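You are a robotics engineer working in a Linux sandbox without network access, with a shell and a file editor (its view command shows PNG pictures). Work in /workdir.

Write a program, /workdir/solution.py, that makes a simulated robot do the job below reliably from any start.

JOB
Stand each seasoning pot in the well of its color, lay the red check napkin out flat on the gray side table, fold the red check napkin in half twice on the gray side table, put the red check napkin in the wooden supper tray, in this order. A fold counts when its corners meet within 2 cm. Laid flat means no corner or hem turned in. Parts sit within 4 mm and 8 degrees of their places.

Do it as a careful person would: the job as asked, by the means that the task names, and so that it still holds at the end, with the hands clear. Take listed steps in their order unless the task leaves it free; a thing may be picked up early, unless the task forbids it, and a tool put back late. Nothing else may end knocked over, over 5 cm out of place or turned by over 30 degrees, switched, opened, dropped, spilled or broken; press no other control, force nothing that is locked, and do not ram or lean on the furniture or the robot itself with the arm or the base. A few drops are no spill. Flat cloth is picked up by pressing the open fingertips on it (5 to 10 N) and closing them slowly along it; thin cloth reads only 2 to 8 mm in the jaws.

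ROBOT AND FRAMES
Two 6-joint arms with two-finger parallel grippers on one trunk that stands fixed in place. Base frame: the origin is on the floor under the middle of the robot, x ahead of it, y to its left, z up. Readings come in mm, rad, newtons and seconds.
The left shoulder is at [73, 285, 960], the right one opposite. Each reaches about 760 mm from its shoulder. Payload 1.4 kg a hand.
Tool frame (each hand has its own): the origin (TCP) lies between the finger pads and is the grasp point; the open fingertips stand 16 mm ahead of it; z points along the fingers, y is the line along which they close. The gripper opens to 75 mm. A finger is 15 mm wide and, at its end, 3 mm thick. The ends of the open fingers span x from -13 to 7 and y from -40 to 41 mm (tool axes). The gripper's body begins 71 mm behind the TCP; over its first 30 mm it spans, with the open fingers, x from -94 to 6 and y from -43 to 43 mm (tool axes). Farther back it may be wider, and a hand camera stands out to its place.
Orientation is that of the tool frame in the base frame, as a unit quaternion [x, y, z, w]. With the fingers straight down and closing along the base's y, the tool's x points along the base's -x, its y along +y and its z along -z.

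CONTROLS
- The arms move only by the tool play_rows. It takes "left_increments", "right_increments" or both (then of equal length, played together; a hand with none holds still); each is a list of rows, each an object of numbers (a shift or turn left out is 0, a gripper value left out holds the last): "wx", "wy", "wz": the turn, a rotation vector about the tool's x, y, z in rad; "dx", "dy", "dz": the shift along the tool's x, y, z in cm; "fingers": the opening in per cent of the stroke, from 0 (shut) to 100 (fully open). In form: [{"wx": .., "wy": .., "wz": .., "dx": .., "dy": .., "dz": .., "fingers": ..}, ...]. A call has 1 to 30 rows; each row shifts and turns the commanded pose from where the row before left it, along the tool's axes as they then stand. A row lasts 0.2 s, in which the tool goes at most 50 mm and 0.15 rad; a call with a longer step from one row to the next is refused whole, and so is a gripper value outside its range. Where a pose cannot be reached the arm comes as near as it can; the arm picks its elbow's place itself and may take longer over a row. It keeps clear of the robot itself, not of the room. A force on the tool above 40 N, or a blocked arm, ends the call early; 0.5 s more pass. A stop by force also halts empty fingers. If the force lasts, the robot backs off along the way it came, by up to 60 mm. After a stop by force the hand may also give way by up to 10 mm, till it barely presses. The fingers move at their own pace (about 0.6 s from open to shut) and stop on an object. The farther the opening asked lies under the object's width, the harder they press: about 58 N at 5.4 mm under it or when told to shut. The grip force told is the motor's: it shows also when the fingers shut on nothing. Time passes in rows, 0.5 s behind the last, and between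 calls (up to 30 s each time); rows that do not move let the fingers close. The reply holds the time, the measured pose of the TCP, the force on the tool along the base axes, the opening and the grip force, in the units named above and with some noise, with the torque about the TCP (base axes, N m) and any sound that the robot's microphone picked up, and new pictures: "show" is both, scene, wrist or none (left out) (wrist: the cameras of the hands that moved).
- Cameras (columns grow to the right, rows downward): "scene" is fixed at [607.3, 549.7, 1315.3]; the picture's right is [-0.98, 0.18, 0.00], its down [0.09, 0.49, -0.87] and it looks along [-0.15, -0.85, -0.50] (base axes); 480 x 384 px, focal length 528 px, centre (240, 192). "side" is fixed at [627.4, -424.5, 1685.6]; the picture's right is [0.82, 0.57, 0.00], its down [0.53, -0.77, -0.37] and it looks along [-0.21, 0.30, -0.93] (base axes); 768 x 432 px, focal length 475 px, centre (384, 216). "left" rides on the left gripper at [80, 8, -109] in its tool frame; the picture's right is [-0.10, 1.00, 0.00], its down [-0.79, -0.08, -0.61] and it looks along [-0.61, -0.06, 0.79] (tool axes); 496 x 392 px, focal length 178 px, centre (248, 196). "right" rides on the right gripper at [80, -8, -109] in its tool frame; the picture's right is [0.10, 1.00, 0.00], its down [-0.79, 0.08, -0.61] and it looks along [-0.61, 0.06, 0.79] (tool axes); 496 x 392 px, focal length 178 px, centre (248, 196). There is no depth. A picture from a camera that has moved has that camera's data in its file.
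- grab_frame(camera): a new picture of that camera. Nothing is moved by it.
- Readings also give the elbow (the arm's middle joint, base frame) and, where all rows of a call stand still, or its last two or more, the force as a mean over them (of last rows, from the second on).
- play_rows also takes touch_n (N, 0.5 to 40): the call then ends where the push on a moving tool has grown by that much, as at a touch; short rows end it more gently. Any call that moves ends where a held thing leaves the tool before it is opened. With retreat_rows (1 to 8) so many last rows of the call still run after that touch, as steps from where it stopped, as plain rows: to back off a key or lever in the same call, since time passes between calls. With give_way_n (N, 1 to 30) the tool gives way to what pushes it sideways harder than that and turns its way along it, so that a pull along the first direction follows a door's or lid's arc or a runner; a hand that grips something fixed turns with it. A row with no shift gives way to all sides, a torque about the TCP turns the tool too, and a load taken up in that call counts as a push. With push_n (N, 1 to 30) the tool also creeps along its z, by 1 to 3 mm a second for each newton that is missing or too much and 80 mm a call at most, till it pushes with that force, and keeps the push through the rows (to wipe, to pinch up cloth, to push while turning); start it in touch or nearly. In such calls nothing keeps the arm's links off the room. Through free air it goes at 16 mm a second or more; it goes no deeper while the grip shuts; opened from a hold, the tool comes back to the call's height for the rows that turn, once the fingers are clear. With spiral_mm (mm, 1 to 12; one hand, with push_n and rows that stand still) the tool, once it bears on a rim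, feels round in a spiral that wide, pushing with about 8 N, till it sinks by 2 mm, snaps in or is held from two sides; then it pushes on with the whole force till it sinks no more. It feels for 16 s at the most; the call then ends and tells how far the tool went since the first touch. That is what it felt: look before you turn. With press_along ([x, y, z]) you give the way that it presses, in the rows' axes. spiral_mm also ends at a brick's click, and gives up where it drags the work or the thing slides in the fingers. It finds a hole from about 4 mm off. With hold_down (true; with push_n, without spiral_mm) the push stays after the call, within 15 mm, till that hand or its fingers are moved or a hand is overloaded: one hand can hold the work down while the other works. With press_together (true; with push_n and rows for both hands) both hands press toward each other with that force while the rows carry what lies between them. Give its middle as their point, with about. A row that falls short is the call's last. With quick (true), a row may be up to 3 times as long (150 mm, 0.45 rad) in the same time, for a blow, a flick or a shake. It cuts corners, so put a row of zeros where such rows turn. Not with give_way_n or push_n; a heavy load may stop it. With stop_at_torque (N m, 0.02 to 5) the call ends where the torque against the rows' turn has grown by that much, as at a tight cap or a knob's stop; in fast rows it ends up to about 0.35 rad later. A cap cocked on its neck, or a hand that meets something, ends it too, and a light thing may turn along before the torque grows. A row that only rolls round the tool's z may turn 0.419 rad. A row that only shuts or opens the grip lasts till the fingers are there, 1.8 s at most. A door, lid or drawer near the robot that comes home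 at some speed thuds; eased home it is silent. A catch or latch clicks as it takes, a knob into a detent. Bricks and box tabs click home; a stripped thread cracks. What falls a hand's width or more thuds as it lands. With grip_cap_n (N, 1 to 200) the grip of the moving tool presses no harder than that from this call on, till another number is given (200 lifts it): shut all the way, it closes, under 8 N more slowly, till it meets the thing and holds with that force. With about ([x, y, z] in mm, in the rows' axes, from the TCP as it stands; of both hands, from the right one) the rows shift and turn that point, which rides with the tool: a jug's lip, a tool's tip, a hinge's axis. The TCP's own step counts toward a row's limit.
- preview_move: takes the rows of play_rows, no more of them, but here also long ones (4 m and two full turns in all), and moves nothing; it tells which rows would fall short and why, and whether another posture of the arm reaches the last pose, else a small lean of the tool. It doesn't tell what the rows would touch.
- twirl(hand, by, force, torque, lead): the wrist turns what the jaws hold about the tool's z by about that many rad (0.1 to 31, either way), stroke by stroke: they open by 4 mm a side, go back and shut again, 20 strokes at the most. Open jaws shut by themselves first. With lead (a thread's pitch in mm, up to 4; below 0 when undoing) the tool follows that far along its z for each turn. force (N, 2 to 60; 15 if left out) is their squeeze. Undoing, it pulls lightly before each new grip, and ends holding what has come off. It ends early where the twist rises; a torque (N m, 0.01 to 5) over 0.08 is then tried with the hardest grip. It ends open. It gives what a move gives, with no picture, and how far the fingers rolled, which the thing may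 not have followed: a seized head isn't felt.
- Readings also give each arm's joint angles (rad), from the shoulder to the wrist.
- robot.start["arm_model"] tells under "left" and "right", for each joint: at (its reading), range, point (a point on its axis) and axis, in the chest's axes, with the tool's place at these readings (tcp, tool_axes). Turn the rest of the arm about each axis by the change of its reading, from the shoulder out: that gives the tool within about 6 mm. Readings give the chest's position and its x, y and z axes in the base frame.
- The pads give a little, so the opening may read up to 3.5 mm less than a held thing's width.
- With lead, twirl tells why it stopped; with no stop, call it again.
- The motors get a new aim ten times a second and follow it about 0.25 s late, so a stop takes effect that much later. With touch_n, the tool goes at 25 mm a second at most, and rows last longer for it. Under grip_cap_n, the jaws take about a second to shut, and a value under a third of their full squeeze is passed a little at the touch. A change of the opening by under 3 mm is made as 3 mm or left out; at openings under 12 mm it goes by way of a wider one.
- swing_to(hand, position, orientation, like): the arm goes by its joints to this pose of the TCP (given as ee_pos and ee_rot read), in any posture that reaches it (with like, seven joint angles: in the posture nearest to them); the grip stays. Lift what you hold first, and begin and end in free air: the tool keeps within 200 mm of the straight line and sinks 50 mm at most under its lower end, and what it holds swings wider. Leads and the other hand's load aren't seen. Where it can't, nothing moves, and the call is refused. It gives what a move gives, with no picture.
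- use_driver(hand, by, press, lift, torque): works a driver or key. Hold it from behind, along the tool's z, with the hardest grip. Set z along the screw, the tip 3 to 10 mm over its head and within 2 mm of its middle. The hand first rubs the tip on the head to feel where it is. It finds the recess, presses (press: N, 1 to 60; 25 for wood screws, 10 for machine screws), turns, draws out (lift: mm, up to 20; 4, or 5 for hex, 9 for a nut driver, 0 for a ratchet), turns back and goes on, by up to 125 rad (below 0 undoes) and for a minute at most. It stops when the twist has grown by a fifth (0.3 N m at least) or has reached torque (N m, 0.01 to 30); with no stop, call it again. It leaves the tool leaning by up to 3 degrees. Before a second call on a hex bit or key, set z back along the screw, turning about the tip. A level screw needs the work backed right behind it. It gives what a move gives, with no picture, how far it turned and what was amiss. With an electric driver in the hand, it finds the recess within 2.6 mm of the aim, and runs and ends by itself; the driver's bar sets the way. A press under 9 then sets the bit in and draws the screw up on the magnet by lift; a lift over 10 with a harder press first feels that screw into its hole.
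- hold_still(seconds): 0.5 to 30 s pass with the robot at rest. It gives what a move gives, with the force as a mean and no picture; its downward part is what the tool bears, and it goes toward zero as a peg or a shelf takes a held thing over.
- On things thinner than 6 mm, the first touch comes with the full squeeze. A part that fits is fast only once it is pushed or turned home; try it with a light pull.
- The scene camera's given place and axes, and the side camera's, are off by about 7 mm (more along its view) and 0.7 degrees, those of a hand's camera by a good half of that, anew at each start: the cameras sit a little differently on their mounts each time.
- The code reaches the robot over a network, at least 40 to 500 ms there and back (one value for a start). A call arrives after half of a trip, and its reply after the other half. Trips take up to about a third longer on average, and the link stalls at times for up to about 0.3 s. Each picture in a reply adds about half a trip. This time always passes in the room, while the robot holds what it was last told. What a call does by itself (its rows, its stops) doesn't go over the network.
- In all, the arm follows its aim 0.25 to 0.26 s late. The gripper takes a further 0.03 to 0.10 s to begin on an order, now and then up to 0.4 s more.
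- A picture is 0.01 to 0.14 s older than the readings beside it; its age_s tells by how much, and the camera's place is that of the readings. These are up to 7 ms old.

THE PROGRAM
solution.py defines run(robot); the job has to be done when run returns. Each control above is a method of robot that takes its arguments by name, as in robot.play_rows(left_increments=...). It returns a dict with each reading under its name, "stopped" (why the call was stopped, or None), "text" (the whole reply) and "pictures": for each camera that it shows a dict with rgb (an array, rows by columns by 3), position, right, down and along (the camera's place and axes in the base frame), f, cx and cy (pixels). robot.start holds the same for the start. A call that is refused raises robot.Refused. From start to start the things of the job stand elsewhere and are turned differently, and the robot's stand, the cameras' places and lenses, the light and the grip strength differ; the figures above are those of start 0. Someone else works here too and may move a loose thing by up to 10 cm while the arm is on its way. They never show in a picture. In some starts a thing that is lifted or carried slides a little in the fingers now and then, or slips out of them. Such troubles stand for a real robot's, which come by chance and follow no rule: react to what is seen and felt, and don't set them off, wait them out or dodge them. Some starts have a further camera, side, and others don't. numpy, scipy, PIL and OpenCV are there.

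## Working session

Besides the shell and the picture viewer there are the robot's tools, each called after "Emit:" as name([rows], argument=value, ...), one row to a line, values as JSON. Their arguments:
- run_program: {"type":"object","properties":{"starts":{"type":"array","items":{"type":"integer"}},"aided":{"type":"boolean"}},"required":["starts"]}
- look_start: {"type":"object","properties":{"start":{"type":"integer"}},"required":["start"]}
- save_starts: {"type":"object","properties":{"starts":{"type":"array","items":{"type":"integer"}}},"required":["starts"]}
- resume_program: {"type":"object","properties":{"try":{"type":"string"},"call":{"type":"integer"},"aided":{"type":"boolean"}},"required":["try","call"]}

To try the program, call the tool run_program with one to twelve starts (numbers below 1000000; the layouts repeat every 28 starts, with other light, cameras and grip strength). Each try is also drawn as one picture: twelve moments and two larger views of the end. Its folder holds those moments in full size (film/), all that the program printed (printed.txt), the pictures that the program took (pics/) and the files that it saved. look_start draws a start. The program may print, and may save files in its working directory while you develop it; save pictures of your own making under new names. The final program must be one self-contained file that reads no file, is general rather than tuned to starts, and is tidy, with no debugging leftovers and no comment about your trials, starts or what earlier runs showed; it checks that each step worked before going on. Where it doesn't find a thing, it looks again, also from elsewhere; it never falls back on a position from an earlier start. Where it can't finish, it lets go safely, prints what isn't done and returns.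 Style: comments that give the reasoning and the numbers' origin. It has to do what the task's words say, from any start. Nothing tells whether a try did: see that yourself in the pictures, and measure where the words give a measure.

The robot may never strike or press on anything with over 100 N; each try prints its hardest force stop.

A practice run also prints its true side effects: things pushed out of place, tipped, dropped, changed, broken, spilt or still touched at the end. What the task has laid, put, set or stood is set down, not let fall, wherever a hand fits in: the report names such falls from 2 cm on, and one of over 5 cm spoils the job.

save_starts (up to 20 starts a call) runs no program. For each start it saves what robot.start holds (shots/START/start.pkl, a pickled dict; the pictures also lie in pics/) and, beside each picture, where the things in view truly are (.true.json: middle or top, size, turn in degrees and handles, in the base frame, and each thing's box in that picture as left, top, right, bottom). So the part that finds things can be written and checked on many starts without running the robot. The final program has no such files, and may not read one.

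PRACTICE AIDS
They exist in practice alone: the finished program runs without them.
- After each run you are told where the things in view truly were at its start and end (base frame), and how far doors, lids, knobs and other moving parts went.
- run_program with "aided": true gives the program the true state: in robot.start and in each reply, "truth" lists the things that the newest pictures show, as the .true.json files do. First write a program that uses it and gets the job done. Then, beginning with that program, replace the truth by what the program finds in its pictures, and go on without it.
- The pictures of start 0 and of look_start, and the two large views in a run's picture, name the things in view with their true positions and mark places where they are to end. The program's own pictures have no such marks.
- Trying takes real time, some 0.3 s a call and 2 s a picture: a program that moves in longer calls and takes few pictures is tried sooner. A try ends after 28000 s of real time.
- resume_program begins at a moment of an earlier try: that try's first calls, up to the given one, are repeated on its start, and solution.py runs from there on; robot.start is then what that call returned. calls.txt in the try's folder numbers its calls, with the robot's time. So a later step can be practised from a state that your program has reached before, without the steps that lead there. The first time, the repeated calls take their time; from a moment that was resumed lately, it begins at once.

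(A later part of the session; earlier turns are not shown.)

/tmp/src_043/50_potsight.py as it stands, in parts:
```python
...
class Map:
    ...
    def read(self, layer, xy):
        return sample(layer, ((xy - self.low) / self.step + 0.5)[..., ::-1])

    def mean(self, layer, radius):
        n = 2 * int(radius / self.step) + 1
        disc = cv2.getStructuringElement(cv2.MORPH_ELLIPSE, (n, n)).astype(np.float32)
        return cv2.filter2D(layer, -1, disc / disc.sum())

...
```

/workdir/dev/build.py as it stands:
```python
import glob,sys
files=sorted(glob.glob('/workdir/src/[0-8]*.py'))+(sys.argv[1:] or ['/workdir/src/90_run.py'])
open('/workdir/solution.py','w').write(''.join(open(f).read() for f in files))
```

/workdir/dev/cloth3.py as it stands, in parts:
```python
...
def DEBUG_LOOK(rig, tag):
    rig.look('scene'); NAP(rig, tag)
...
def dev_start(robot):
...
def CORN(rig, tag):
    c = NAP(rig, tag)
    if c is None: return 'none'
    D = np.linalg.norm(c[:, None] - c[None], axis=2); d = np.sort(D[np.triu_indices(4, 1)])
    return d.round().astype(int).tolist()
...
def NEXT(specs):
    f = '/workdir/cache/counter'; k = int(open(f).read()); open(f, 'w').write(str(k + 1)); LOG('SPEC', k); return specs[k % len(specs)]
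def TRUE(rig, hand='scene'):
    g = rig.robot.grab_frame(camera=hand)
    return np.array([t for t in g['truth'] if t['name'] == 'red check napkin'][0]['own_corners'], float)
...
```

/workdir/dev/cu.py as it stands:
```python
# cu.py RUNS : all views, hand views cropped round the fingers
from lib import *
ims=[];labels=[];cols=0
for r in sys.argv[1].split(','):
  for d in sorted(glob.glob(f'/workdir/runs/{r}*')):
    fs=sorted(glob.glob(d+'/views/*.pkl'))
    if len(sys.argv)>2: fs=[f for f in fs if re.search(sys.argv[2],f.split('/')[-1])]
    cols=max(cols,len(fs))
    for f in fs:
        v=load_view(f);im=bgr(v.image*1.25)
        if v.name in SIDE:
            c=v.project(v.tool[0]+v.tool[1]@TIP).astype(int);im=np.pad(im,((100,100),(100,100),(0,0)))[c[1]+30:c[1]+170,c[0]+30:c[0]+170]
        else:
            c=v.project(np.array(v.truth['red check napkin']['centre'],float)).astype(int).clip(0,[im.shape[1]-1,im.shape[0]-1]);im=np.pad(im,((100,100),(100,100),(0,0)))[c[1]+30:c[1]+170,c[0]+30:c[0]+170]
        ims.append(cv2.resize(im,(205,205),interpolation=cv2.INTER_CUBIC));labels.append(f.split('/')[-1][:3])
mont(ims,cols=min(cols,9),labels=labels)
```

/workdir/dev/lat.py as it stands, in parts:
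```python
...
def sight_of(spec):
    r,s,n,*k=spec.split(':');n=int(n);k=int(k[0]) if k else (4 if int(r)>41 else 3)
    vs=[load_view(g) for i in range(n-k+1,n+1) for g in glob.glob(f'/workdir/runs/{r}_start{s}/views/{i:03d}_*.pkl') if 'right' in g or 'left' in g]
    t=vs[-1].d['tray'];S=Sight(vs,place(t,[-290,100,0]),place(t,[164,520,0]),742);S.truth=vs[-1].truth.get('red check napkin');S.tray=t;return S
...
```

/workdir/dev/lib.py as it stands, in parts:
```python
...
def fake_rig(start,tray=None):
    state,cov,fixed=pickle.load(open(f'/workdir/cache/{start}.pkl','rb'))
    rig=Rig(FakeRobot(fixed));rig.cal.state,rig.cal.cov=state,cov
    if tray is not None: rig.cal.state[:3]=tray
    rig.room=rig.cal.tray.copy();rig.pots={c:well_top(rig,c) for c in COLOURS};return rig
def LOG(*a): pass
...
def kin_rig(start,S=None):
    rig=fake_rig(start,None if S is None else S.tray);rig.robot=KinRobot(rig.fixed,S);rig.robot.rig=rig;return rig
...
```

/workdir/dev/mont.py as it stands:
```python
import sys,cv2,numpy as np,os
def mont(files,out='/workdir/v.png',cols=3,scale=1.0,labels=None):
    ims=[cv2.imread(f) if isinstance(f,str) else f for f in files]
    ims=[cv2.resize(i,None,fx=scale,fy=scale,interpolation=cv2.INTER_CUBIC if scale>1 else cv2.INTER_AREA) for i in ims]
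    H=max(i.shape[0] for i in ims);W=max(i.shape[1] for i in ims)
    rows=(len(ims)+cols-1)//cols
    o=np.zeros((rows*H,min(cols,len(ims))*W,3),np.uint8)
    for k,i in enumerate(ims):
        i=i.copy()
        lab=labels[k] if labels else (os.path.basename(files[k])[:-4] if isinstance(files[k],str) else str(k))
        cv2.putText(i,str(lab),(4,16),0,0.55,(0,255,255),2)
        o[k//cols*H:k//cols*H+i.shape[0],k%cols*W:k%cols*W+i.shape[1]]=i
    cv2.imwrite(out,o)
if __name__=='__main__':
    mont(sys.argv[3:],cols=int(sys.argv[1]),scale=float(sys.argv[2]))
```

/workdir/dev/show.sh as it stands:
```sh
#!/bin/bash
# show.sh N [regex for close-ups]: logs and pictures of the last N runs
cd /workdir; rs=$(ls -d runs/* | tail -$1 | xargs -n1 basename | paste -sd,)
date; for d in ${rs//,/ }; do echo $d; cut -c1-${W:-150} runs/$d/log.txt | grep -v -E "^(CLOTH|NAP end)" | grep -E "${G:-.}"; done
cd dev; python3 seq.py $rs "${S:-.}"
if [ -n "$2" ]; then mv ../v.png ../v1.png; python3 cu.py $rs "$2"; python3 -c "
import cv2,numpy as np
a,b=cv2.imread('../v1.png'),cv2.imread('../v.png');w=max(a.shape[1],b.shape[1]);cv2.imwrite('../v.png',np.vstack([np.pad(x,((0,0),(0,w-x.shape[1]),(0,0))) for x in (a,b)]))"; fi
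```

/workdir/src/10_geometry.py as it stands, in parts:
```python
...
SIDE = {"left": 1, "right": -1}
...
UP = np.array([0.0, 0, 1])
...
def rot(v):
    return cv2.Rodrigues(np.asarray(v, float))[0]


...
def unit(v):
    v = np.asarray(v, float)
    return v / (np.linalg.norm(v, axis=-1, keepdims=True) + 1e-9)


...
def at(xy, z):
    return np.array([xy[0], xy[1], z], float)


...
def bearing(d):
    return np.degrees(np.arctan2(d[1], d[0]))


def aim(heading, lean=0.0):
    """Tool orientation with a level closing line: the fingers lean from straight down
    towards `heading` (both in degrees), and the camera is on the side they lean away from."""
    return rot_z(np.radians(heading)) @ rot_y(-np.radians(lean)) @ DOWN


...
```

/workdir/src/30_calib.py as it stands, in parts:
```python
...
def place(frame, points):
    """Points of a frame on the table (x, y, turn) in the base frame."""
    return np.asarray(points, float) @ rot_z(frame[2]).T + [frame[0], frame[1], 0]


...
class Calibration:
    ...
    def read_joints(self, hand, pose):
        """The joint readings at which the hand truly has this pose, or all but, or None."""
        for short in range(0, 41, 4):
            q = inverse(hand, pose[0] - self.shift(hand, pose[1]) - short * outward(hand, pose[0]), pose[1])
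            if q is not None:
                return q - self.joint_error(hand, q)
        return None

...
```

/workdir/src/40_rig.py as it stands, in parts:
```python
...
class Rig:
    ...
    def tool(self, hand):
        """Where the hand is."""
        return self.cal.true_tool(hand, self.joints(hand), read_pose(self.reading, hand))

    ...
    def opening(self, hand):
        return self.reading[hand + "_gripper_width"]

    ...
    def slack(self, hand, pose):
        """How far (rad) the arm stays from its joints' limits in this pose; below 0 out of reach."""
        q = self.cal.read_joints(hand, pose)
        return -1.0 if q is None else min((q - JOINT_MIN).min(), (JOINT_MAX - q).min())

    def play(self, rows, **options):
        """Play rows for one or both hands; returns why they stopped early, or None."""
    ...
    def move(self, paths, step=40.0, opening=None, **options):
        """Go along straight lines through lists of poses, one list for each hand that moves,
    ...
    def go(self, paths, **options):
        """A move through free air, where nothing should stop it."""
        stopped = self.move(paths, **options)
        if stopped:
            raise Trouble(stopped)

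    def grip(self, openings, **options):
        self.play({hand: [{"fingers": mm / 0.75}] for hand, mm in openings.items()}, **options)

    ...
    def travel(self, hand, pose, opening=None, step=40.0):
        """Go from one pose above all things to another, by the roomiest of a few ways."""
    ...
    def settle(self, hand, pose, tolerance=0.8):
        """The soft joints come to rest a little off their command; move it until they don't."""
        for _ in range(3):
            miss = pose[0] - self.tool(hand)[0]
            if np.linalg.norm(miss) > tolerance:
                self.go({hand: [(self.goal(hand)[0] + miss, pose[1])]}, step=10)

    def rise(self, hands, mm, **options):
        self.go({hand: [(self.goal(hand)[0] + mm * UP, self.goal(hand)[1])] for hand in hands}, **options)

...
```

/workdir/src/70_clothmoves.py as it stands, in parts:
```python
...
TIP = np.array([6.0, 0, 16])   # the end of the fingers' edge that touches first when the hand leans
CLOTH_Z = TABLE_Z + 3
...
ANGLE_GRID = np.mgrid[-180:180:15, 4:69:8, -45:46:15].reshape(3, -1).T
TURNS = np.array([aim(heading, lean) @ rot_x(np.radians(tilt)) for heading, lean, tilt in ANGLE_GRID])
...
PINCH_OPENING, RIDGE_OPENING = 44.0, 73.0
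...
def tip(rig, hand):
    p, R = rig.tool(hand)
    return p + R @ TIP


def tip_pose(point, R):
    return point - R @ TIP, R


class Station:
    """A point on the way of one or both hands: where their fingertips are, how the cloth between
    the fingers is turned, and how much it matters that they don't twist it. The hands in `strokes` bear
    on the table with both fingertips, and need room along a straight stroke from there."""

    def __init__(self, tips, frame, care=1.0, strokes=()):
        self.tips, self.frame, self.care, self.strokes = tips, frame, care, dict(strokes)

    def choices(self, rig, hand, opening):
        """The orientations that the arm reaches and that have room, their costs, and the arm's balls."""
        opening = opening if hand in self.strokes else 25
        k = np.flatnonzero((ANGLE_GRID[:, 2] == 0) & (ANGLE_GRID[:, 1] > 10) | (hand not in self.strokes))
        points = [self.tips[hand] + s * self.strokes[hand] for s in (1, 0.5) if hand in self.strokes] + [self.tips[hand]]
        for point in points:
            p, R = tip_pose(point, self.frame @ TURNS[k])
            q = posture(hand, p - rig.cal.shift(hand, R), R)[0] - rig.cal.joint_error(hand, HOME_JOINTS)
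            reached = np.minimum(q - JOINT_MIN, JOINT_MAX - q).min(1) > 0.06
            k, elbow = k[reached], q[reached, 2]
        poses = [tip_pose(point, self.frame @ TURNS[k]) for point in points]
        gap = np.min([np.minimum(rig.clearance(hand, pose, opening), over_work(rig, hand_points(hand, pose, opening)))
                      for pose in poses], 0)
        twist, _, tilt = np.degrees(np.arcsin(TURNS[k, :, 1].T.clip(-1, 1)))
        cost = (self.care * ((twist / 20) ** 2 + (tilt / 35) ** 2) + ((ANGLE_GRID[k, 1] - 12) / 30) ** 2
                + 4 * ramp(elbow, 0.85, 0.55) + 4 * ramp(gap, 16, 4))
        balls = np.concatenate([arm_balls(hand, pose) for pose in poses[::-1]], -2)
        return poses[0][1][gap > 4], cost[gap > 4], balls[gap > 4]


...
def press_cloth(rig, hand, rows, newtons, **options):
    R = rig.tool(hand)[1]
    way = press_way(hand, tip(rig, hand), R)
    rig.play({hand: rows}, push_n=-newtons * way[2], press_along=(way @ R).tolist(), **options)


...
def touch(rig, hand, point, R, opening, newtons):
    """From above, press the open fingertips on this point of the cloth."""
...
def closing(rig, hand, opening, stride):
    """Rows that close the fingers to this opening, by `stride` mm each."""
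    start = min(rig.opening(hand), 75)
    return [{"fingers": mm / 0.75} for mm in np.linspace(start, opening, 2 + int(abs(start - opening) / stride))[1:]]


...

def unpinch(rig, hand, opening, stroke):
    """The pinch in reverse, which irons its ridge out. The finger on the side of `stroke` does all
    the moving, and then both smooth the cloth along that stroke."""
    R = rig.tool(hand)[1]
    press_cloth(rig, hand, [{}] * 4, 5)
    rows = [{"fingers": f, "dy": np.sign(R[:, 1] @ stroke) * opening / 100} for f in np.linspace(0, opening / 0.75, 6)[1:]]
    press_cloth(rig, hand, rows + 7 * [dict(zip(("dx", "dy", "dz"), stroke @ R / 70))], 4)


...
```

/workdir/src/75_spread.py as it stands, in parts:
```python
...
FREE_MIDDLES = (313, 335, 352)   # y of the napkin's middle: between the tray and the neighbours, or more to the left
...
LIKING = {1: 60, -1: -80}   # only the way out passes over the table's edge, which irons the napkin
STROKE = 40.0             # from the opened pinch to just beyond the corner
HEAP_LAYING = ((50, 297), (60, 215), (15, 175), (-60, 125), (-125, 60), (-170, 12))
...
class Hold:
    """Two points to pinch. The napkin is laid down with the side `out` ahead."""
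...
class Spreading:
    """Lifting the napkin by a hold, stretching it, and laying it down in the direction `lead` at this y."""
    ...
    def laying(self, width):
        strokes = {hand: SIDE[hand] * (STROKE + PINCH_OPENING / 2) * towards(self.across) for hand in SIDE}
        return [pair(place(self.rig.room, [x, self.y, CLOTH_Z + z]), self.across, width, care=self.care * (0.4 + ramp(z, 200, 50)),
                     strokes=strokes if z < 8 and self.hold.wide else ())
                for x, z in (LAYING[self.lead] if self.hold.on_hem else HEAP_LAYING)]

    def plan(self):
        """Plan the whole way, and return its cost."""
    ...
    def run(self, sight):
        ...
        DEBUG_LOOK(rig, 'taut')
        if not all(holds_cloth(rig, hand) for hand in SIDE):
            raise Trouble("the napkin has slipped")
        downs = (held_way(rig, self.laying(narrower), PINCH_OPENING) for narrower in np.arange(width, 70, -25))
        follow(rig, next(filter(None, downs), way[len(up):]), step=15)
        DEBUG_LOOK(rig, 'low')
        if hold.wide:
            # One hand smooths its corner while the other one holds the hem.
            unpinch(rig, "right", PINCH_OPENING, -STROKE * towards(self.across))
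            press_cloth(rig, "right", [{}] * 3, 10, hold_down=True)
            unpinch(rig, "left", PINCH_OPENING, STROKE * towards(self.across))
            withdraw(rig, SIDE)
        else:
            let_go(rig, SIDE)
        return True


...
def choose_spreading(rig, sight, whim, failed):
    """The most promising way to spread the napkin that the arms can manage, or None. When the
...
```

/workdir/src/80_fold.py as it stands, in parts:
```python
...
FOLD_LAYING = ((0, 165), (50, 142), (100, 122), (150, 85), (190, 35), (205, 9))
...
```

View /workdir/v.png

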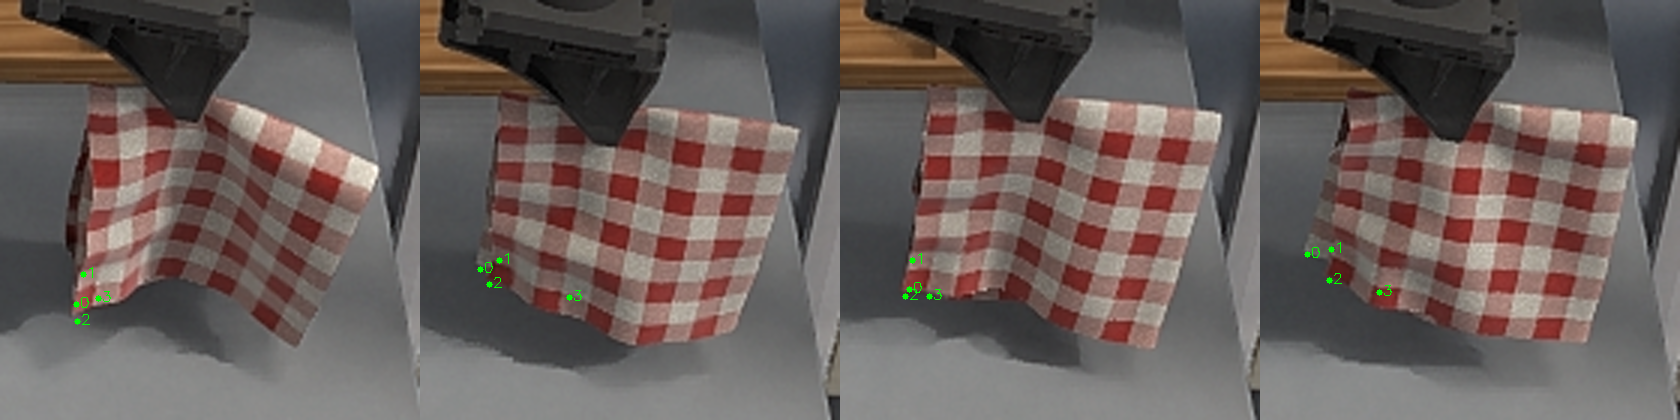

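```bash
cd /workdir; cat > dev/e33.py <<'E'
CAL_RUN = '042'
def run(robot):
    global TIP
    rig = dev_start(robot); hand = 'right'
    spec = NEXT(eval(open('/workdir/cache/specs').read()))
    S = dict(mode='plain', opening=73, half=25, newtons=10, depth=70, up=13, delta=0, lean=-25, stride=12, tilt=10, low=9); S.update(spec)
    if S['lean'] < 0: TIP = np.array([-12., 0, 16])
    c = TRUE(rig); along = unit(at(c[1] - c[2], 0)); inw = np.cross(along, UP)
    p = at(c.mean(0), CLOTH_Z) + S['depth'] * inw + [3, 0, 0] + S['delta'] * along
    R = aim(bearing(along) + 90, S['lean']); N = S['newtons']
    rig.travel(hand, tip_pose(p + 50 * UP, R), opening=S['opening'])
    c0 = c; out = []
    def rec(tag):
        c1 = TRUE(rig); out.append(f"{tag} {((c1 - c0) @ along).round().astype(int).tolist()} tip {(tip(rig, hand) - p).round(1)} w {rig.opening(hand)}")
    touch(rig, hand, p, R, S['opening'], N); z = tip(rig, hand)[2]
    if S['mode'] == 'plain':
        press_cloth(rig, hand, closing(rig, hand, 0, S['stride']), N); rec('shut')
    else:
        press_cloth(rig, hand, closing(rig, hand, S['half'], S['stride']), N); rec('half')
        q = tip_pose(at(tip(rig, hand), z + 1 + S['up']), R)
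        rig.move({hand: [q]}, step=10); rig.settle(hand, q, 1)
        rig.play({hand: closing(rig, hand, 0, 4)}); rec('shut')
    DEBUG_LOOK(rig, 'shut')
    lead = bearing(along)
    rig.move({hand: [tip_pose(at(tip(rig, hand), 800), R), tip_pose(p + 165 * UP + 135 * -along * .5, R)]}, step=15); DEBUG_LOOK(rig, 'hang'); h = (rig.corners - at(tip(rig, hand), 0)).round().astype(int).tolist()
    rig.go({hand: [tip_pose(p + (s - 110) * along + max(z, S['low']) * UP, rot(np.radians(min(i / 3, 1) * S['tilt']) * np.cross(UP, along)) @ R) for i, (s, z) in enumerate(FOLD_LAYING)]}, step=15)
    DEBUG_LOOK(rig, 'low')
    rig.grip({hand: 30}); rig.rise([hand], 70); DEBUG_LOOK(rig, 'laid')
    LOG('RES', spec, *out, 'hang', h, CORN(rig, 'end'))
E
echo "[dict(), dict(mode='crest',up=8,depth=80)]" > cache/specs; echo 0 > cache/counter
python3 dev/build.py dev/devtools.py dev/cloth3.py dev/e33.py; cd dev; python3 - <<'E'
from lib import *
rig=fake_rig(14)
for lean in (-15,-20,-25,-30):
  print(lean,[round(rig.slack('right',(place(rig.room,[-145,y,z])-aim(0,lean)@[-12,0,16],aim(0,lean))),2) for y,z in ((314,743),(380,743),(380,908),(420,908),(220,750))])
E
```

```text
-15 [np.float64(0.51), np.float64(0.4), np.float64(-0.17), np.float64(-0.29), np.float64(0.58)]
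-20 [np.float64(0.38), np.float64(0.25), np.float64(-0.37), np.float64(-0.3), np.float64(0.45)]
-25 [np.float64(0.24), np.float64(0.07), np.float64(-0.37), np.float64(-0.38), np.float64(0.32)]
-30 [np.float64(0.08), np.float64(-0.2), np.float64(-0.44), -1.0, np.float64(0.19)]
```

```bash
cd /workdir/dev; python3 - <<'E'
from lib import *
rig=fake_rig(14)
for lean in (-15,-25):
  R=aim(0,lean)
  for z in (743,830,908):
    print(lean,z,[[float(round(rig.slack('right',(place(rig.room,[x,y,z])-R@[-12,0,16],R)),2)) for x in (-145,-200,-260)] for y in (200,314,400)], rig.cal.read_joints('right',(place(rig.room,[-200,314,z])-R@[-12,0,16],R)))
E
```

```text
-15 743 [[0.61, 0.76, 0.87], [0.51, 0.68, 0.83], [0.35, 0.56, 0.72]] [0.5  0.81 1.68 0.86 1.46 0.44]
-15 830 [[0.35, 0.47, 0.57], [0.27, 0.42, 0.53], [0.1, 0.31, 0.45]] [0.5  0.64 1.59 1.12 1.46 0.44]
-15 908 [[0.08, 0.19, 0.26], [-0.01, 0.14, 0.25], [-0.32, 0.03, 0.18]] [0.5  0.55 1.4  1.39 1.46 0.44]
-25 743 [[0.35, 0.53, 0.7], [0.24, 0.45, 0.63], [-0.04, 0.31, 0.52]] [0.47 0.97 1.45 1.08 1.4  0.39]
-25 830 [[0.12, 0.28, 0.41], [0.01, 0.21, 0.37], [-0.23, 0.09, 0.28]] [0.47 0.8  1.38 1.32 1.4  0.39]
-25 908 [[-0.14, 0.02, 0.13], [-0.29, -0.04, 0.1], [-0.41, -0.2, 0.02]] [0.47 0.72 1.21 1.58 1.4  0.39]
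```

```bash
cd /workdir; python3 - <<'E'
s=open('dev/e33.py').read()
s=s.replace("rig.move({hand: [tip_pose(at(tip(rig, hand), 800), R), tip_pose(p + 165 * UP + 135 * -along * .5, R)]}, step=15)","R1 = aim(bearing(along) + 90, max(S['lean'], -15)); rig.move({hand: [tip_pose(at(tip(rig, hand), 810), R), tip_pose(p + 140 * UP, R1), tip_pose(p + 165 * UP + [-40, 30, 0], R1)]}, step=15); p = p + [-20, -40, 0]; R = R1")
s=s.replace("(s - 110)","(s - 70)")
open('dev/e33.py','w').write(s)
E
python3 dev/build.py dev/devtools.py dev/cloth3.py dev/e33.py
```

```text
(no output)
```

Emit:
resume_program(try="045_start14", call=251, aided=true)

```text
start 14: the program ran to its end; ended at 435 s after 17 calls; force stops 0; side effects: none; picture: runs/074_start14/film.png
truly, at the start (base frame, mm): white seasoning pot middle [334.0, -475.0, 768.0], turned -69.0 degrees; black seasoning pot middle [338.0, -347.0, 768.0], turned -173.0 degrees; red seasoning pot middle [334.0, -549.0, 768.0], turned 158.0 degrees; green seasoning pot middle [379.0, -143.0, 768.0], turned 14.0 degrees; red check napkin middle [581.0, -80.0, 759.0], its own corners [[501.0, -68.0, 741.0], [528.0, -169.0, 741.0], [662.0, -115.0, 741.0], [571.0, 34.0, 765.0]], 28% lying open; gray side table top [485.0, 15.0, 740.0], turned -90.0 degrees; wooden supper tray top [557.0, -430.0, 745.0], turned -90.0 degrees; piston ring middle [420.0, 120.0, 744.0], turned -90.0 degrees; roll of ground lamb middle [510.0, 117.0, 777.0], turned -90.0 degrees; hand wheel middle [347.0, 235.0, 747.0], turned -90.0 degrees; piston middle [425.0, 205.0, 757.0], turned -90.0 degrees; wooden supper tray middle [530.0, -430.0, 752.0], turned -90.0 degrees; small ceramic coaster middle [510.0, 117.0,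 743.0], turned 0.0 degrees; stuffer barrel middle [510.0, 199.0, 782.0], turned -90.0 degrees; stuffing nozzle middle [350.0, 332.0, 750.0], turned 0.0 degrees; stuffer base middle [473.0, 335.0, 820.0], turned -90.0 degrees
truly, at the end (base frame, mm): white seasoning pot middle [419.0, -350.0, 774.0], turned -10.0 degrees; black seasoning pot middle [420.0, -403.0, 774.0], turned -173.0 degrees; red seasoning pot middle [418.0, -458.0, 774.0], turned -127.0 degrees; green seasoning pot middle [420.0, -511.0, 774.0], turned 14.0 degrees; red check napkin middle [375.0, -245.0, 746.0], its own corners [[455.0, -186.0, 741.0], [455.0, -221.0, 741.0], [462.0, -197.0, 745.0], [452.0, -181.0, 742.0]], 26% lying open; gray side table top [485.0, 15.0, 740.0], turned -90.0 degrees; wooden supper tray top [557.0, -430.0, 745.0], turned -90.0 degrees; wooden supper tray middle [530.0, -430.0, 752.0], turned -90.0 degrees; stuffing nozzle middle [350.0, 332.0, 750.0], turned 0.0 degrees; spindle middle [355.0, 440.0, 784.0], turned 0.0 degrees; hand wheel middle [347.0, 235.0, 747.0], turned -90.0 degrees; spindle holder middle [355.0, 440.0, 755.0], turned -90.0 degrees; brass nut middle [333.0, 507.0, 747.0], turned 0.0 degrees; piston middle [425.0, 205.0, 757.0], turned -90.0 degrees; stuffer base middle [473.0, 335.0, 820.0], turned -90.0 degrees; post sleeve middle [390.0, 520.0, 752.0], turned -90.0 degrees
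```

Emit:
resume_program(try="045_start14", call=251, aided=true)

```text
start 14: the program ran to its end; ended at 438 s after 23 calls; force stops 0; side effects: none; picture: runs/075_start14/film.png
truly, at the start (base frame, mm): white seasoning pot middle [334.0, -475.0, 768.0], turned -69.0 degrees; black seasoning pot middle [338.0, -347.0, 768.0], turned -173.0 degrees; red seasoning pot middle [334.0, -549.0, 768.0], turned 158.0 degrees; green seasoning pot middle [379.0, -143.0, 768.0], turned 14.0 degrees; red check napkin middle [581.0, -80.0, 759.0], its own corners [[501.0, -68.0, 741.0], [528.0, -169.0, 741.0], [662.0, -115.0, 741.0], [571.0, 34.0, 765.0]], 28% lying open; gray side table top [485.0, 15.0, 740.0], turned -90.0 degrees; wooden supper tray top [557.0, -430.0, 745.0], turned -90.0 degrees; piston ring middle [420.0, 120.0, 744.0], turned -90.0 degrees; roll of ground lamb middle [510.0, 117.0, 777.0], turned -90.0 degrees; hand wheel middle [347.0, 235.0, 747.0], turned -90.0 degrees; piston middle [425.0, 205.0, 757.0], turned -90.0 degrees; wooden supper tray middle [530.0, -430.0, 752.0], turned -90.0 degrees; small ceramic coaster middle [510.0, 117.0, 743.0], turned 0.0 degrees; stuffer barrel middle [510.0, 199.0, 782.0], turned -90.0 degrees; stuffing nozzle middle [350.0, 332.0, 750.0], turned 0.0 degrees; stuffer base middle [473.0, 335.0, 820.0], turned -90.0 degrees
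truly, at the end (base frame, mm): white seasoning pot middle [419.0, -350.0, 774.0], turned -9.0 degrees; black seasoning pot middle [420.0, -403.0, 774.0], turned -173.0 degrees; red seasoning pot middle [418.0, -458.0, 774.0], turned -127.0 degrees; green seasoning pot middle [420.0, -511.0, 774.0], turned 14.0 degrees; red check napkin middle [361.0, -236.0, 748.0], its own corners [[438.0, -169.0, 741.0], [425.0, -237.0, 751.0], [416.0, -151.0, 742.0], [391.0, -137.0, 741.0]], 28% lying open; gray side table top [485.0, 15.0, 740.0], turned -90.0 degrees; wooden supper tray top [557.0, -430.0, 745.0], turned -90.0 degrees; wooden supper tray middle [530.0, -430.0, 752.0], turned -90.0 degrees; stuffing nozzle middle [350.0, 332.0, 750.0], turned 0.0 degrees; spindle middle [355.0, 440.0, 784.0], turned 0.0 degrees; hand wheel middle [347.0, 235.0, 747.0], turned -90.0 degrees; spindle holder middle [355.0, 440.0, 755.0], turned -90.0 degrees; brass nut middle [333.0, 507.0, 747.0], turned 0.0 degrees; piston middle [425.0, 205.0, 757.0], turned -90.0 degrees; stuffer base middle [473.0, 335.0, 820.0], turned -90.0 degrees; post sleeve middle [390.0, 520.0, 752.0], turned -90.0 degrees
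```

```bash
cd /workdir; W=330 G='RES|STOP|TEXT' S='shut|hang|low|laid' dev/show.sh 2 | grep -v _start
```

```text
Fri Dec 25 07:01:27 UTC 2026
RES {} shut [-25, -33, 32, 17] tip [-10.3   3.6  -6.8] w 2.1 hang [[97, -17, 775], [94, -15, 802], [101, 0, 798], [90, -11, 776]] [6, 14, 19, 25, 35, 40]
RES {'mode': 'crest', 'up': 8, 'depth': 80} half [-24, -25, 22, 22] tip [-7.3  4.3 -7.2] w 25.2 shut [-24, -25, 14, 15] tip [-5.6  3.5  4.7] w 10.2 hang [[76, -13, 776], [80, -18, 803], [52, 21, 772], [32, 6, 756]] [28, 29, 57, 70, 87, 106]
```

View /workdir/v.png

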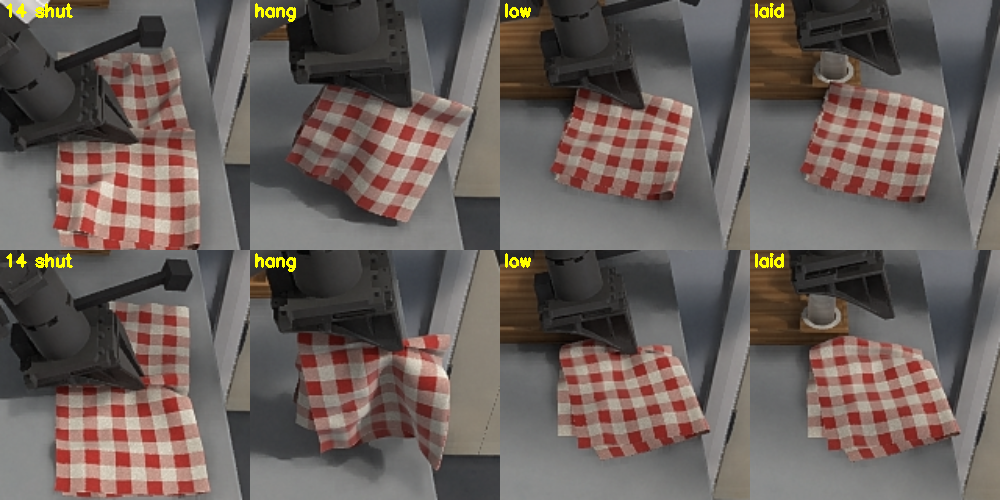

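```bash
cd /workdir/dev; cat t31.py | head -40; cat states.py | head -30
```

```text
from lat import *
import lib,time
lib.LOG=lambda *a: print(*a) if 'costs' in a[0] or 'lay' in a[0] else 0
S=sight_of('042:25:49');rig=kin_rig(25,S);t=time.time()
print(first_fold(rig,S),second_fold(rig,S),to_tray(rig,S,180),rig.robot.n,time.time()-t)
S2=survey_cloth(rig);print(len(S2.patches[0].nodes));sp=choose_spreading(rig,S2,0,[]);print(sp.hold.wide,sp.lead,sp.run(S2),rig.robot.n,time.time()-t)
rig.grip({'left':0,'right':0});set_down(rig);print(fetch(rig,S2))
# usage: states.py run[,run] starts [scale] : orthophotos of all NAP-tagged hand views
from lib import *
import re,os
ims=[];lab=[];cols=0;rowsl=[]
pat=sys.argv[4] if len(sys.argv)>4 else '.'
for s in sys.argv[2].split(','):
    d=f'/workdir/runs/{sys.argv[1]}_start{s}';row=[]
    for l in open(d+'/log.txt'):
        m=re.match(r'NAP (\S+) view (\d+)',l)
        if not m or not re.search(pat,m.group(1)): continue
        f=glob.glob(f'{d}/views/{int(m.group(2)):03d}_*.pkl')[0]
        if 'scene' in f or 'side' in f: continue
        n=int(m.group(2));vs=[load_view(g) for k in range(n-(3 if int(sys.argv[1])>41 else 2),n+1) for g in glob.glob(f'{d}/views/{k:03d}_[rl]*.pkl')]
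        t=vs[0].d['tray'];res=1/float(sys.argv[3])
        X,Y=np.meshgrid(np.arange(t[0]+170,t[0]-290,-res),np.arange(t[1]+530,t[1]+100,-res),indexing='ij');Q=np.stack([X,Y,0*X+742],-1)
        w=np.array([(sample(v.free,v.project(Q))>.99)*(unit(v.camera[0]-Q)[...,2]+.01)/np.linalg.norm(v.camera[0]-Q,axis=2) for v in vs])
        I=np.array([sample(v.image,v.project(Q)) for v in vs]);im=np.take_along_axis(I,w.argmax(0)[None,...,None],0)[0]
        im=bgr(im*200/np.percentile(im[...,0],97)).copy()
        nn=vs[-1].truth.get('red check napkin')
        for i,c in enumerate(nn['own_corners'] if nn else []):
            u,v=int((t[1]+530-c[1])/res),int((t[0]+170-c[0]-3)/res);cv2.circle(im,(u,v),2,(0,255,0),-1);cv2.putText(im,str(i),(u+3,v),0,.4,(0,255,0))
        row.append((im,f'{s} {m.group(1)}'))
    rowsl.append(row)
cols=max(map(len,rowsl))
if len(rowsl)==1 or cols<3:
    flat=[x for r in rowsl for x in r];mont([x[0] for x in flat],cols=min(len(flat),int(1700/flat[0][0].shape[1])),labels=[x[1] for x in flat])
else:
    for r in rowsl: r+=[(np.zeros_like(rowsl[0][0][0]),'')]*(cols-len(r))
    mont([x[0] for r in rowsl for x in r],cols=cols,labels=[x[1] for r in rowsl for x in r])
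```

```bash
cd /workdir/dev; cat lat.py | head -30; cat > t37.py <<'E'
from lat import *
import lib,time
lib.LOG=lambda *a: print(*a) if 'option' in a[0] else 0
for key in ('042:25:49',):
    S=sight_of(key);rig=kin_rig(25,S);t=time.time()
    sp=choose_spreading(rig,S,0,[]);print(sp.hold.wide,sp.lead,sp.y,time.time()-t)
E
python3 t37.py
```

```text
# usage: lat.py run:start:view[:n] ...
from lib import *
def sight_of(spec):
    r,s,n,*k=spec.split(':');n=int(n);k=int(k[0]) if k else (4 if int(r)>41 else 3)
    vs=[load_view(g) for i in range(n-k+1,n+1) for g in glob.glob(f'/workdir/runs/{r}_start{s}/views/{i:03d}_*.pkl') if 'right' in g or 'left' in g]
    t=vs[-1].d['tray'];S=Sight(vs,place(t,[-290,100,0]),place(t,[164,520,0]),742);S.truth=vs[-1].truth.get('red check napkin');S.tray=t;return S
def draw(S,sc=2,marks=True):
    im=bgr(S.rgb*215/np.percentile(S.rgb[...,0],98))[::-1,::-1];im=cv2.resize(im,None,fx=sc,fy=sc,interpolation=cv2.INTER_CUBIC)
    hi=S.xy[-1,-1]
    def px(p): return int(((hi[1]-p[1])/1.5+.5)*sc),int(((hi[0]-p[0])/1.5+.5)*sc)
    S.px=px
    for i,c in enumerate(S.truth['own_corners'] if S.truth else []): cv2.circle(im,px([c[0]+3,c[1]]),3,(0,255,0),1);cv2.putText(im,str(i),px([c[0]+3,c[1]-5]),0,.4,(0,255,0))
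    if marks:
      for n,P in enumerate(patches(S)):
        col=[(255,255,0),(255,0,255),(0,255,255),(255,128,0)][n%4]
        for idx,(p,ax) in P.nodes.items():
            for d in STEPS:
                o=tuple(idx+d)
                if o in P.nodes: cv2.line(im,px(p),px(P.nodes[o][0]),col,1)
        for d,H in zip(STEPS,P.hems):
            for idx in H: p,ax=P.nodes[idx];cv2.circle(im,px(p+CHECK*(d@ax)),2,(255,0,0),-1)
    return im
if __name__=='__main__':
    ims=[]
    for a in sys.argv[1:]:
        S=sight_of(a);im=draw(S,2);x,y=S.px(S.points.mean(0));im=np.pad(im,((220,220),(220,220),(0,0)))[y+50:y+390,x+10:x+430] if S.area<3e4 else cv2.resize(im,(420,454));ims.append(im);print(a,[len(P.nodes) for P in patches(S)],[len(h) for h in patches(S)[0].hems] if patches(S) else '')
    mont(ims,cols=4,labels=sys.argv[1:])
   option 474 True 1 313 [[29.0, 439.0], [-162.0, 447.0]] 10000
   option 474 True 1 335 [[29.0, 439.0], [-162.0, 447.0]] 10000
   option 474 True 1 352 [[29.0, 439.0], [-162.0, 447.0]] 10000
   option 465 True 1 313 [[-205.0, 410.0], [-214.0, 228.0]] 10000
   option 465 True 1 335 [[-205.0, 410.0], [-214.0, 228.0]] 10000
   option 465 True 1 352 [[-205.0, 410.0], [-214.0, 228.0]] 10000
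   option 465 True 1 313 [[-204.0, 409.0], [-214.0, 228.0]] 10000
   option 465 True 1 335 [[-204.0, 409.0], [-214.0, 228.0]] 10000
   option 465 True 1 352 [[-204.0, 409.0], [-214.0, 228.0]] 10000
   option 457 True 1 313 [[-174.0, 184.0], [15.0, 181.0]] 10000
   option 457 True 1 335 [[-174.0, 184.0], [15.0, 181.0]] 10000
   option 457 True 1 352 [[-174.0, 184.0], [15.0, 181.0]] 10000
   option 446 True 1 313 [[53.0, 215.0], [64.0, 400.0]] 10000
   option 446 True 1 335 [[53.0, 215.0], [64.0, 400.0]] 10000
   option 446 True 1 352 [[53.0, 215.0], [64.0, 400.0]] 10000
   option 446 True 1 313 [[53.0, 216.0], [64.0, 400.0]] 10000
   option 446 True 1 335 [[53.0, 216.0], [64.0, 400.0]] 10000
   option 446 True 1 352 [[53.0, 216.0], [64.0, 400.0]] 10000
   option 426 True 1 313 [[-171.0, 184.0], [13.0, 180.0]] 10000
   option 426 True 1 335 [[-171.0, 184.0], [13.0, 180.0]] 10000
   option 426 True 1 352 [[-171.0, 184.0], [13.0, 180.0]] 10000
   option 424 True 1 313 [[25.0, 432.0], [-160.0, 445.0]] 10000
   option 424 True 1 335 [[25.0, 432.0], [-160.0, 445.0]] 10000
   option 424 True 1 352 [[25.0, 432.0], [-160.0, 445.0]] 10000
   option 393 True 1 313 [[29.0, 439.0], [-155.0, 441.0]] 10000
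   option 393 True 1 335 [[29.0, 439.0], [-155.0, 441.0]] 10000
   option 393 True 1 352 [[29.0, 439.0], [-155.0, 441.0]] 10000
   option 383 True 1 313 [[52.0, 214.0], [61.0, 397.0]] 10000
   option 383 True 1 335 [[52.0, 214.0], [61.0, 397.0]] 10000
   option 383 True 1 352 [[52.0, 214.0], [61.0, 397.0]] 10000
   option 382 True 1 313 [[-197.0, 415.0], [-212.0, 230.0]] 10000
   option 382 True 1 335 [[-197.0, 415.0], [-212.0, 230.0]] 10000
   option 382 True 1 352 [[-197.0, 415.0], [-212.0, 230.0]] 10000
   option 345 True 1 313 [[-18.0, 440.0], [-161.0, 447.0]] 39
   option 340 True 1 313 [[-172.0, 185.0], [14.0, 188.0]] 10000
   option 340 True 1 335 [[-172.0, 185.0], [14.0, 188.0]] 10000
   option 340 True 1 352 [[-172.0, 185.0], [14.0, 188.0]] 10000
   option 334 True -1 313 [[29.0, 439.0], [-162.0, 447.0]] 10000
   option 334 True -1 335 [[29.0, 439.0], [-162.0, 447.0]] 10000
   option 334 True -1 352 [[29.0, 439.0], [-162.0, 447.0]] 10000
   option 333 True 1 313 [[-203.0, 409.0], [-181.0, 221.0]] 10000
   option 333 True 1 335 [[-203.0, 409.0], [-181.0, 221.0]] 10000
   option 333 True 1 352 [[-203.0, 409.0], [-181.0, 221.0]] 10000
False 1 313 2.4681427478790283
```

```bash
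cd /workdir/dev; cat > t38.py <<'E'
from lib import *
LAY=[(580,-380),(530,-330),(530,-380),(480,-330),(530,-430),(530,-480),(580,-330),(580,-480)]
for t in LAY:
    rig=fake_rig(25,[*t,0]);row=[]
    for lead in (1,-1):
      for y in FREE_MIDDLES:
        h=Hold(0,[place(rig.room,[-205,y+s*93,0]) for s in (1,-1)],[-1,0],True) if lead<0 else Hold(0,[place(rig.room,[x,440,0]) for x in (20,-166)],[0,1],True)
        sp=Spreading(rig,h,lead,y);st=sp.laying(186)[-1]
        ch=[st.choices(rig,hand,44) for hand in SIDE]
        row.append(f"{lead} {y} {[(len(c[0]),round(float(c[1].min()),1) if len(c[0]) else 0) for c in ch]} {round(sp.plan())}")
    print(t,*row,sep='\n   ')
E
python3 t38.py
```

```text
(580, -380)
   1 313 [(1, 4.1), (17, 2.0)] 44
   1 335 [(0, 0), (21, 0.6)] 10000
   1 352 [(0, 0), (19, 0.6)] 10000
   -1 313 [(67, 0.0), (66, 0.0)] 15
   -1 335 [(35, 10.7), (67, 0.0)] 29
   -1 352 [(5, 32.0), (66, 0.0)] 60
(530, -330)
   1 313 [(7, 4.1), (34, 1.7)] 32
   1 335 [(1, 12.2), (33, 0.3)] 57
   1 352 [(0, 0), (29, 0.3)] 10000
   -1 313 [(53, 0.0), (52, 0.0)] 9
   -1 335 [(35, 10.7), (52, 0.0)] 23
   -1 352 [(5, 32.0), (52, 0.0)] 55
(530, -380)
   1 313 [(4, 4.1), (40, 1.7)] 32
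   1 335 [(1, 15.5), (41, 0.1)] 67
   1 352 [(0, 0), (38, 0.3)] 10000
   -1 313 [(54, 0.0), (52, 0.0)] 10
   -1 335 [(34, 10.7), (52, 0.0)] 24
   -1 352 [(5, 32.0), (52, 0.0)] 55
(480, -330)
   1 313 [(16, 3.2), (61, 1.7)] 35
   1 335 [(3, 12.2), (63, 0.1)] 67
   1 352 [(0, 0), (60, 0.1)] 10000
   -1 313 [(30, 3.2), (27, 7.0)] 62
   -1 335 [(23, 10.9), (27, 7.0)] 65
   -1 352 [(5, 32.0), (28, 3.2)] 90
(530, -430)
   1 313 [(2, 4.1), (59, 1.7)] 34
   1 335 [(0, 0), (57, 0.1)] 10000
   1 352 [(0, 0), (44, 0.1)] 10000
   -1 313 [(53, 0.0), (51, 0.0)] 11
   -1 335 [(32, 10.7), (52, 0.0)] 24
   -1 352 [(5, 32.0), (51, 0.0)] 55
(530, -480)
   1 313 [(0, 0), (59, 1.7)] 10000
   1 335 [(0, 0), (64, 0.1)] 10000
   1 352 [(0, 0), (64, 0.1)] 10000
   -1 313 [(53, 0.0), (52, 0.0)] 12
   -1 335 [(32, 10.7), (49, 0.0)] 26
   -1 352 [(5, 32.0), (52, 0.0)] 58
(580, -330)
   1 313 [(3, 4.1), (14, 2.0)] 10000
   1 335 [(0, 0), (14, 0.6)] 10000
   1 352 [(0, 0), (14, 0.8)] 10000
   -1 313 [(66, 0.0), (66, 0.0)] 14
   -1 335 [(37, 10.7), (66, 0.0)] 28
   -1 352 [(5, 32.0), (66, 0.0)] 60
(580, -480)
   1 313 [(0, 0), (22, 1.7)] 10000
   1 335 [(0, 0), (25, 0.3)] 10000
   1 352 [(0, 0), (25, 0.3)] 10000
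   -1 313 [(67, 0.0), (66, 0.0)] 19
   -1 335 [(34, 10.7), (65, 0.0)] 31
   -1 352 [(5, 32.0), (65, 0.0)] 62
```

```bash
cd /workdir; python3 - <<'E'
s=open('src/70_clothmoves.py').read()
s=s.replace('''    the fingers is turned, and how much it matters that they don't twist it. The hands in `strokes` bear
    on the table with both fingertips, and need room along a straight stroke from there."""
''','''    the fingers is turned, and how much it matters that they don't twist it. The hands in `strokes` bear
    on the table, and need room along a straight stroke from there: upwards for a pinch, which takes
    both fingertips, or sideways for smoothing, which takes the one that goes ahead."""
''')
s=s.replace('''        opening = opening if hand in self.strokes else 25
        k = np.flatnonzero((ANGLE_GRID[:, 2] == 0) & (ANGLE_GRID[:, 1] > 10) | (hand not in self.strokes))
''','''        stroke, across = self.strokes.get(hand, np.zeros(3)), TURNS[:, :, 1] @ self.frame.T
        if stroke[2]:
            k = np.flatnonzero((ANGLE_GRID[:, 2] == 0) & (ANGLE_GRID[:, 1] > 10))
        else:
            k, opening = np.flatnonzero((across @ stroke) * across[:, 2] < 1), 25
''')
s=s.replace('''def unpinch(rig, hand, opening, stroke):
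    """The pinch in reverse, which irons its ridge out. The finger on the side of `stroke` does all
    the moving, and then both smooth the cloth along that stroke."""
    R = rig.tool(hand)[1]
    press_cloth(rig, hand, [{}] * 4, 5)
    rows = [{"fingers": f, "dy": np.sign(R[:, 1] @ stroke) * opening / 100} for f in np.linspace(0, opening / 0.75, 6)[1:]]
    press_cloth(rig, hand, rows + 7 * [dict(zip(("dx", "dy", "dz"), stroke @ R / 70))], 4)
''','''def unpinch(rig, hand, stroke):
    """Press, ease the grip and slide along `stroke`, which draws the pinch's ridge flat."""
    press_cloth(rig, hand, [{}] * 4, 5)
    slide = dict(zip(("dx", "dy", "dz"), stroke @ rig.tool(hand)[1] / 120))
    press_cloth(rig, hand, [{"fingers": 14 / 0.75}] + 12 * [slide], 4)
''')
open('src/70_clothmoves.py','w').write(s)
s=open('src/75_spread.py').read()
s=s.replace("STROKE = 40.0             # from the opened pinch to just beyond the corner","STROKE = 75.0             # the cloth in a pinch's ridge, and on from there to the corner")
s=s.replace("SIDE[hand] * (STROKE + PINCH_OPENING / 2) * towards","SIDE[hand] * STROKE * towards")
s=s.replace('unpinch(rig, "right", PINCH_OPENING, ','unpinch(rig, "right", ').replace('unpinch(rig, "left", PINCH_OPENING, ','unpinch(rig, "left", ')
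open('src/75_spread.py','w').write(s)
E
cd dev; python3 t38.py | grep -v -e "-1 3"; python3 t37.py | tail -12
```

```text
(580, -380)
   1 313 [(2, 7.5), (50, 2.9)] 49
   1 335 [(0, 0), (107, 0.6)] 10000
   1 352 [(0, 0), (113, 0.6)] 10000
(530, -330)
   1 313 [(10, 7.5), (75, 2.6)] 39
   1 335 [(0, 0), (143, 0.3)] 10000
   1 352 [(0, 0), (154, 0.3)] 10000
(530, -380)
   1 313 [(5, 7.5), (83, 2.4)] 37
   1 335 [(0, 0), (156, 0.1)] 10000
   1 352 [(0, 0), (167, 0.3)] 10000
(480, -330)
   1 313 [(13, 7.5), (103, 2.4)] 43
   1 335 [(0, 0), (181, 0.1)] 10000
   1 352 [(0, 0), (195, 0.1)] 10000
(530, -430)
   1 313 [(2, 7.5), (96, 2.4)] 39
   1 335 [(0, 0), (176, 0.1)] 10000
   1 352 [(0, 0), (177, 0.1)] 10000
(530, -480)
   1 313 [(1, 18.2), (93, 2.4)] 57
   1 335 [(0, 0), (174, 0.1)] 10000
   1 352 [(0, 0), (189, 0.1)] 10000
(580, -330)
   1 313 [(6, 7.5), (40, 3.1)] 10000
   1 335 [(0, 0), (80, 0.6)] 10000
   1 352 [(0, 0), (91, 0.8)] 10000
(580, -480)
   1 313 [(0, 0), (55, 2.6)] 10000
   1 335 [(0, 0), (109, 0.3)] 10000
   1 352 [(0, 0), (127, 0.3)] 10000
   option 382 True 1 352 [[-197.0, 415.0], [-212.0, 230.0]] 10000
   option 345 True 1 313 [[-18.0, 440.0], [-161.0, 447.0]] 39
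   option 340 True 1 313 [[-172.0, 185.0], [14.0, 188.0]] 10000
   option 340 True 1 335 [[-172.0, 185.0], [14.0, 188.0]] 10000
   option 340 True 1 352 [[-172.0, 185.0], [14.0, 188.0]] 10000
   option 334 True -1 313 [[29.0, 439.0], [-162.0, 447.0]] 10000
   option 334 True -1 335 [[29.0, 439.0], [-162.0, 447.0]] 10000
   option 334 True -1 352 [[29.0, 439.0], [-162.0, 447.0]] 10000
   option 333 True 1 313 [[-203.0, 409.0], [-181.0, 221.0]] 10000
   option 333 True 1 335 [[-203.0, 409.0], [-181.0, 221.0]] 10000
   option 333 True 1 352 [[-203.0, 409.0], [-181.0, 221.0]] 10000
False 1 313 2.7424607276916504
```

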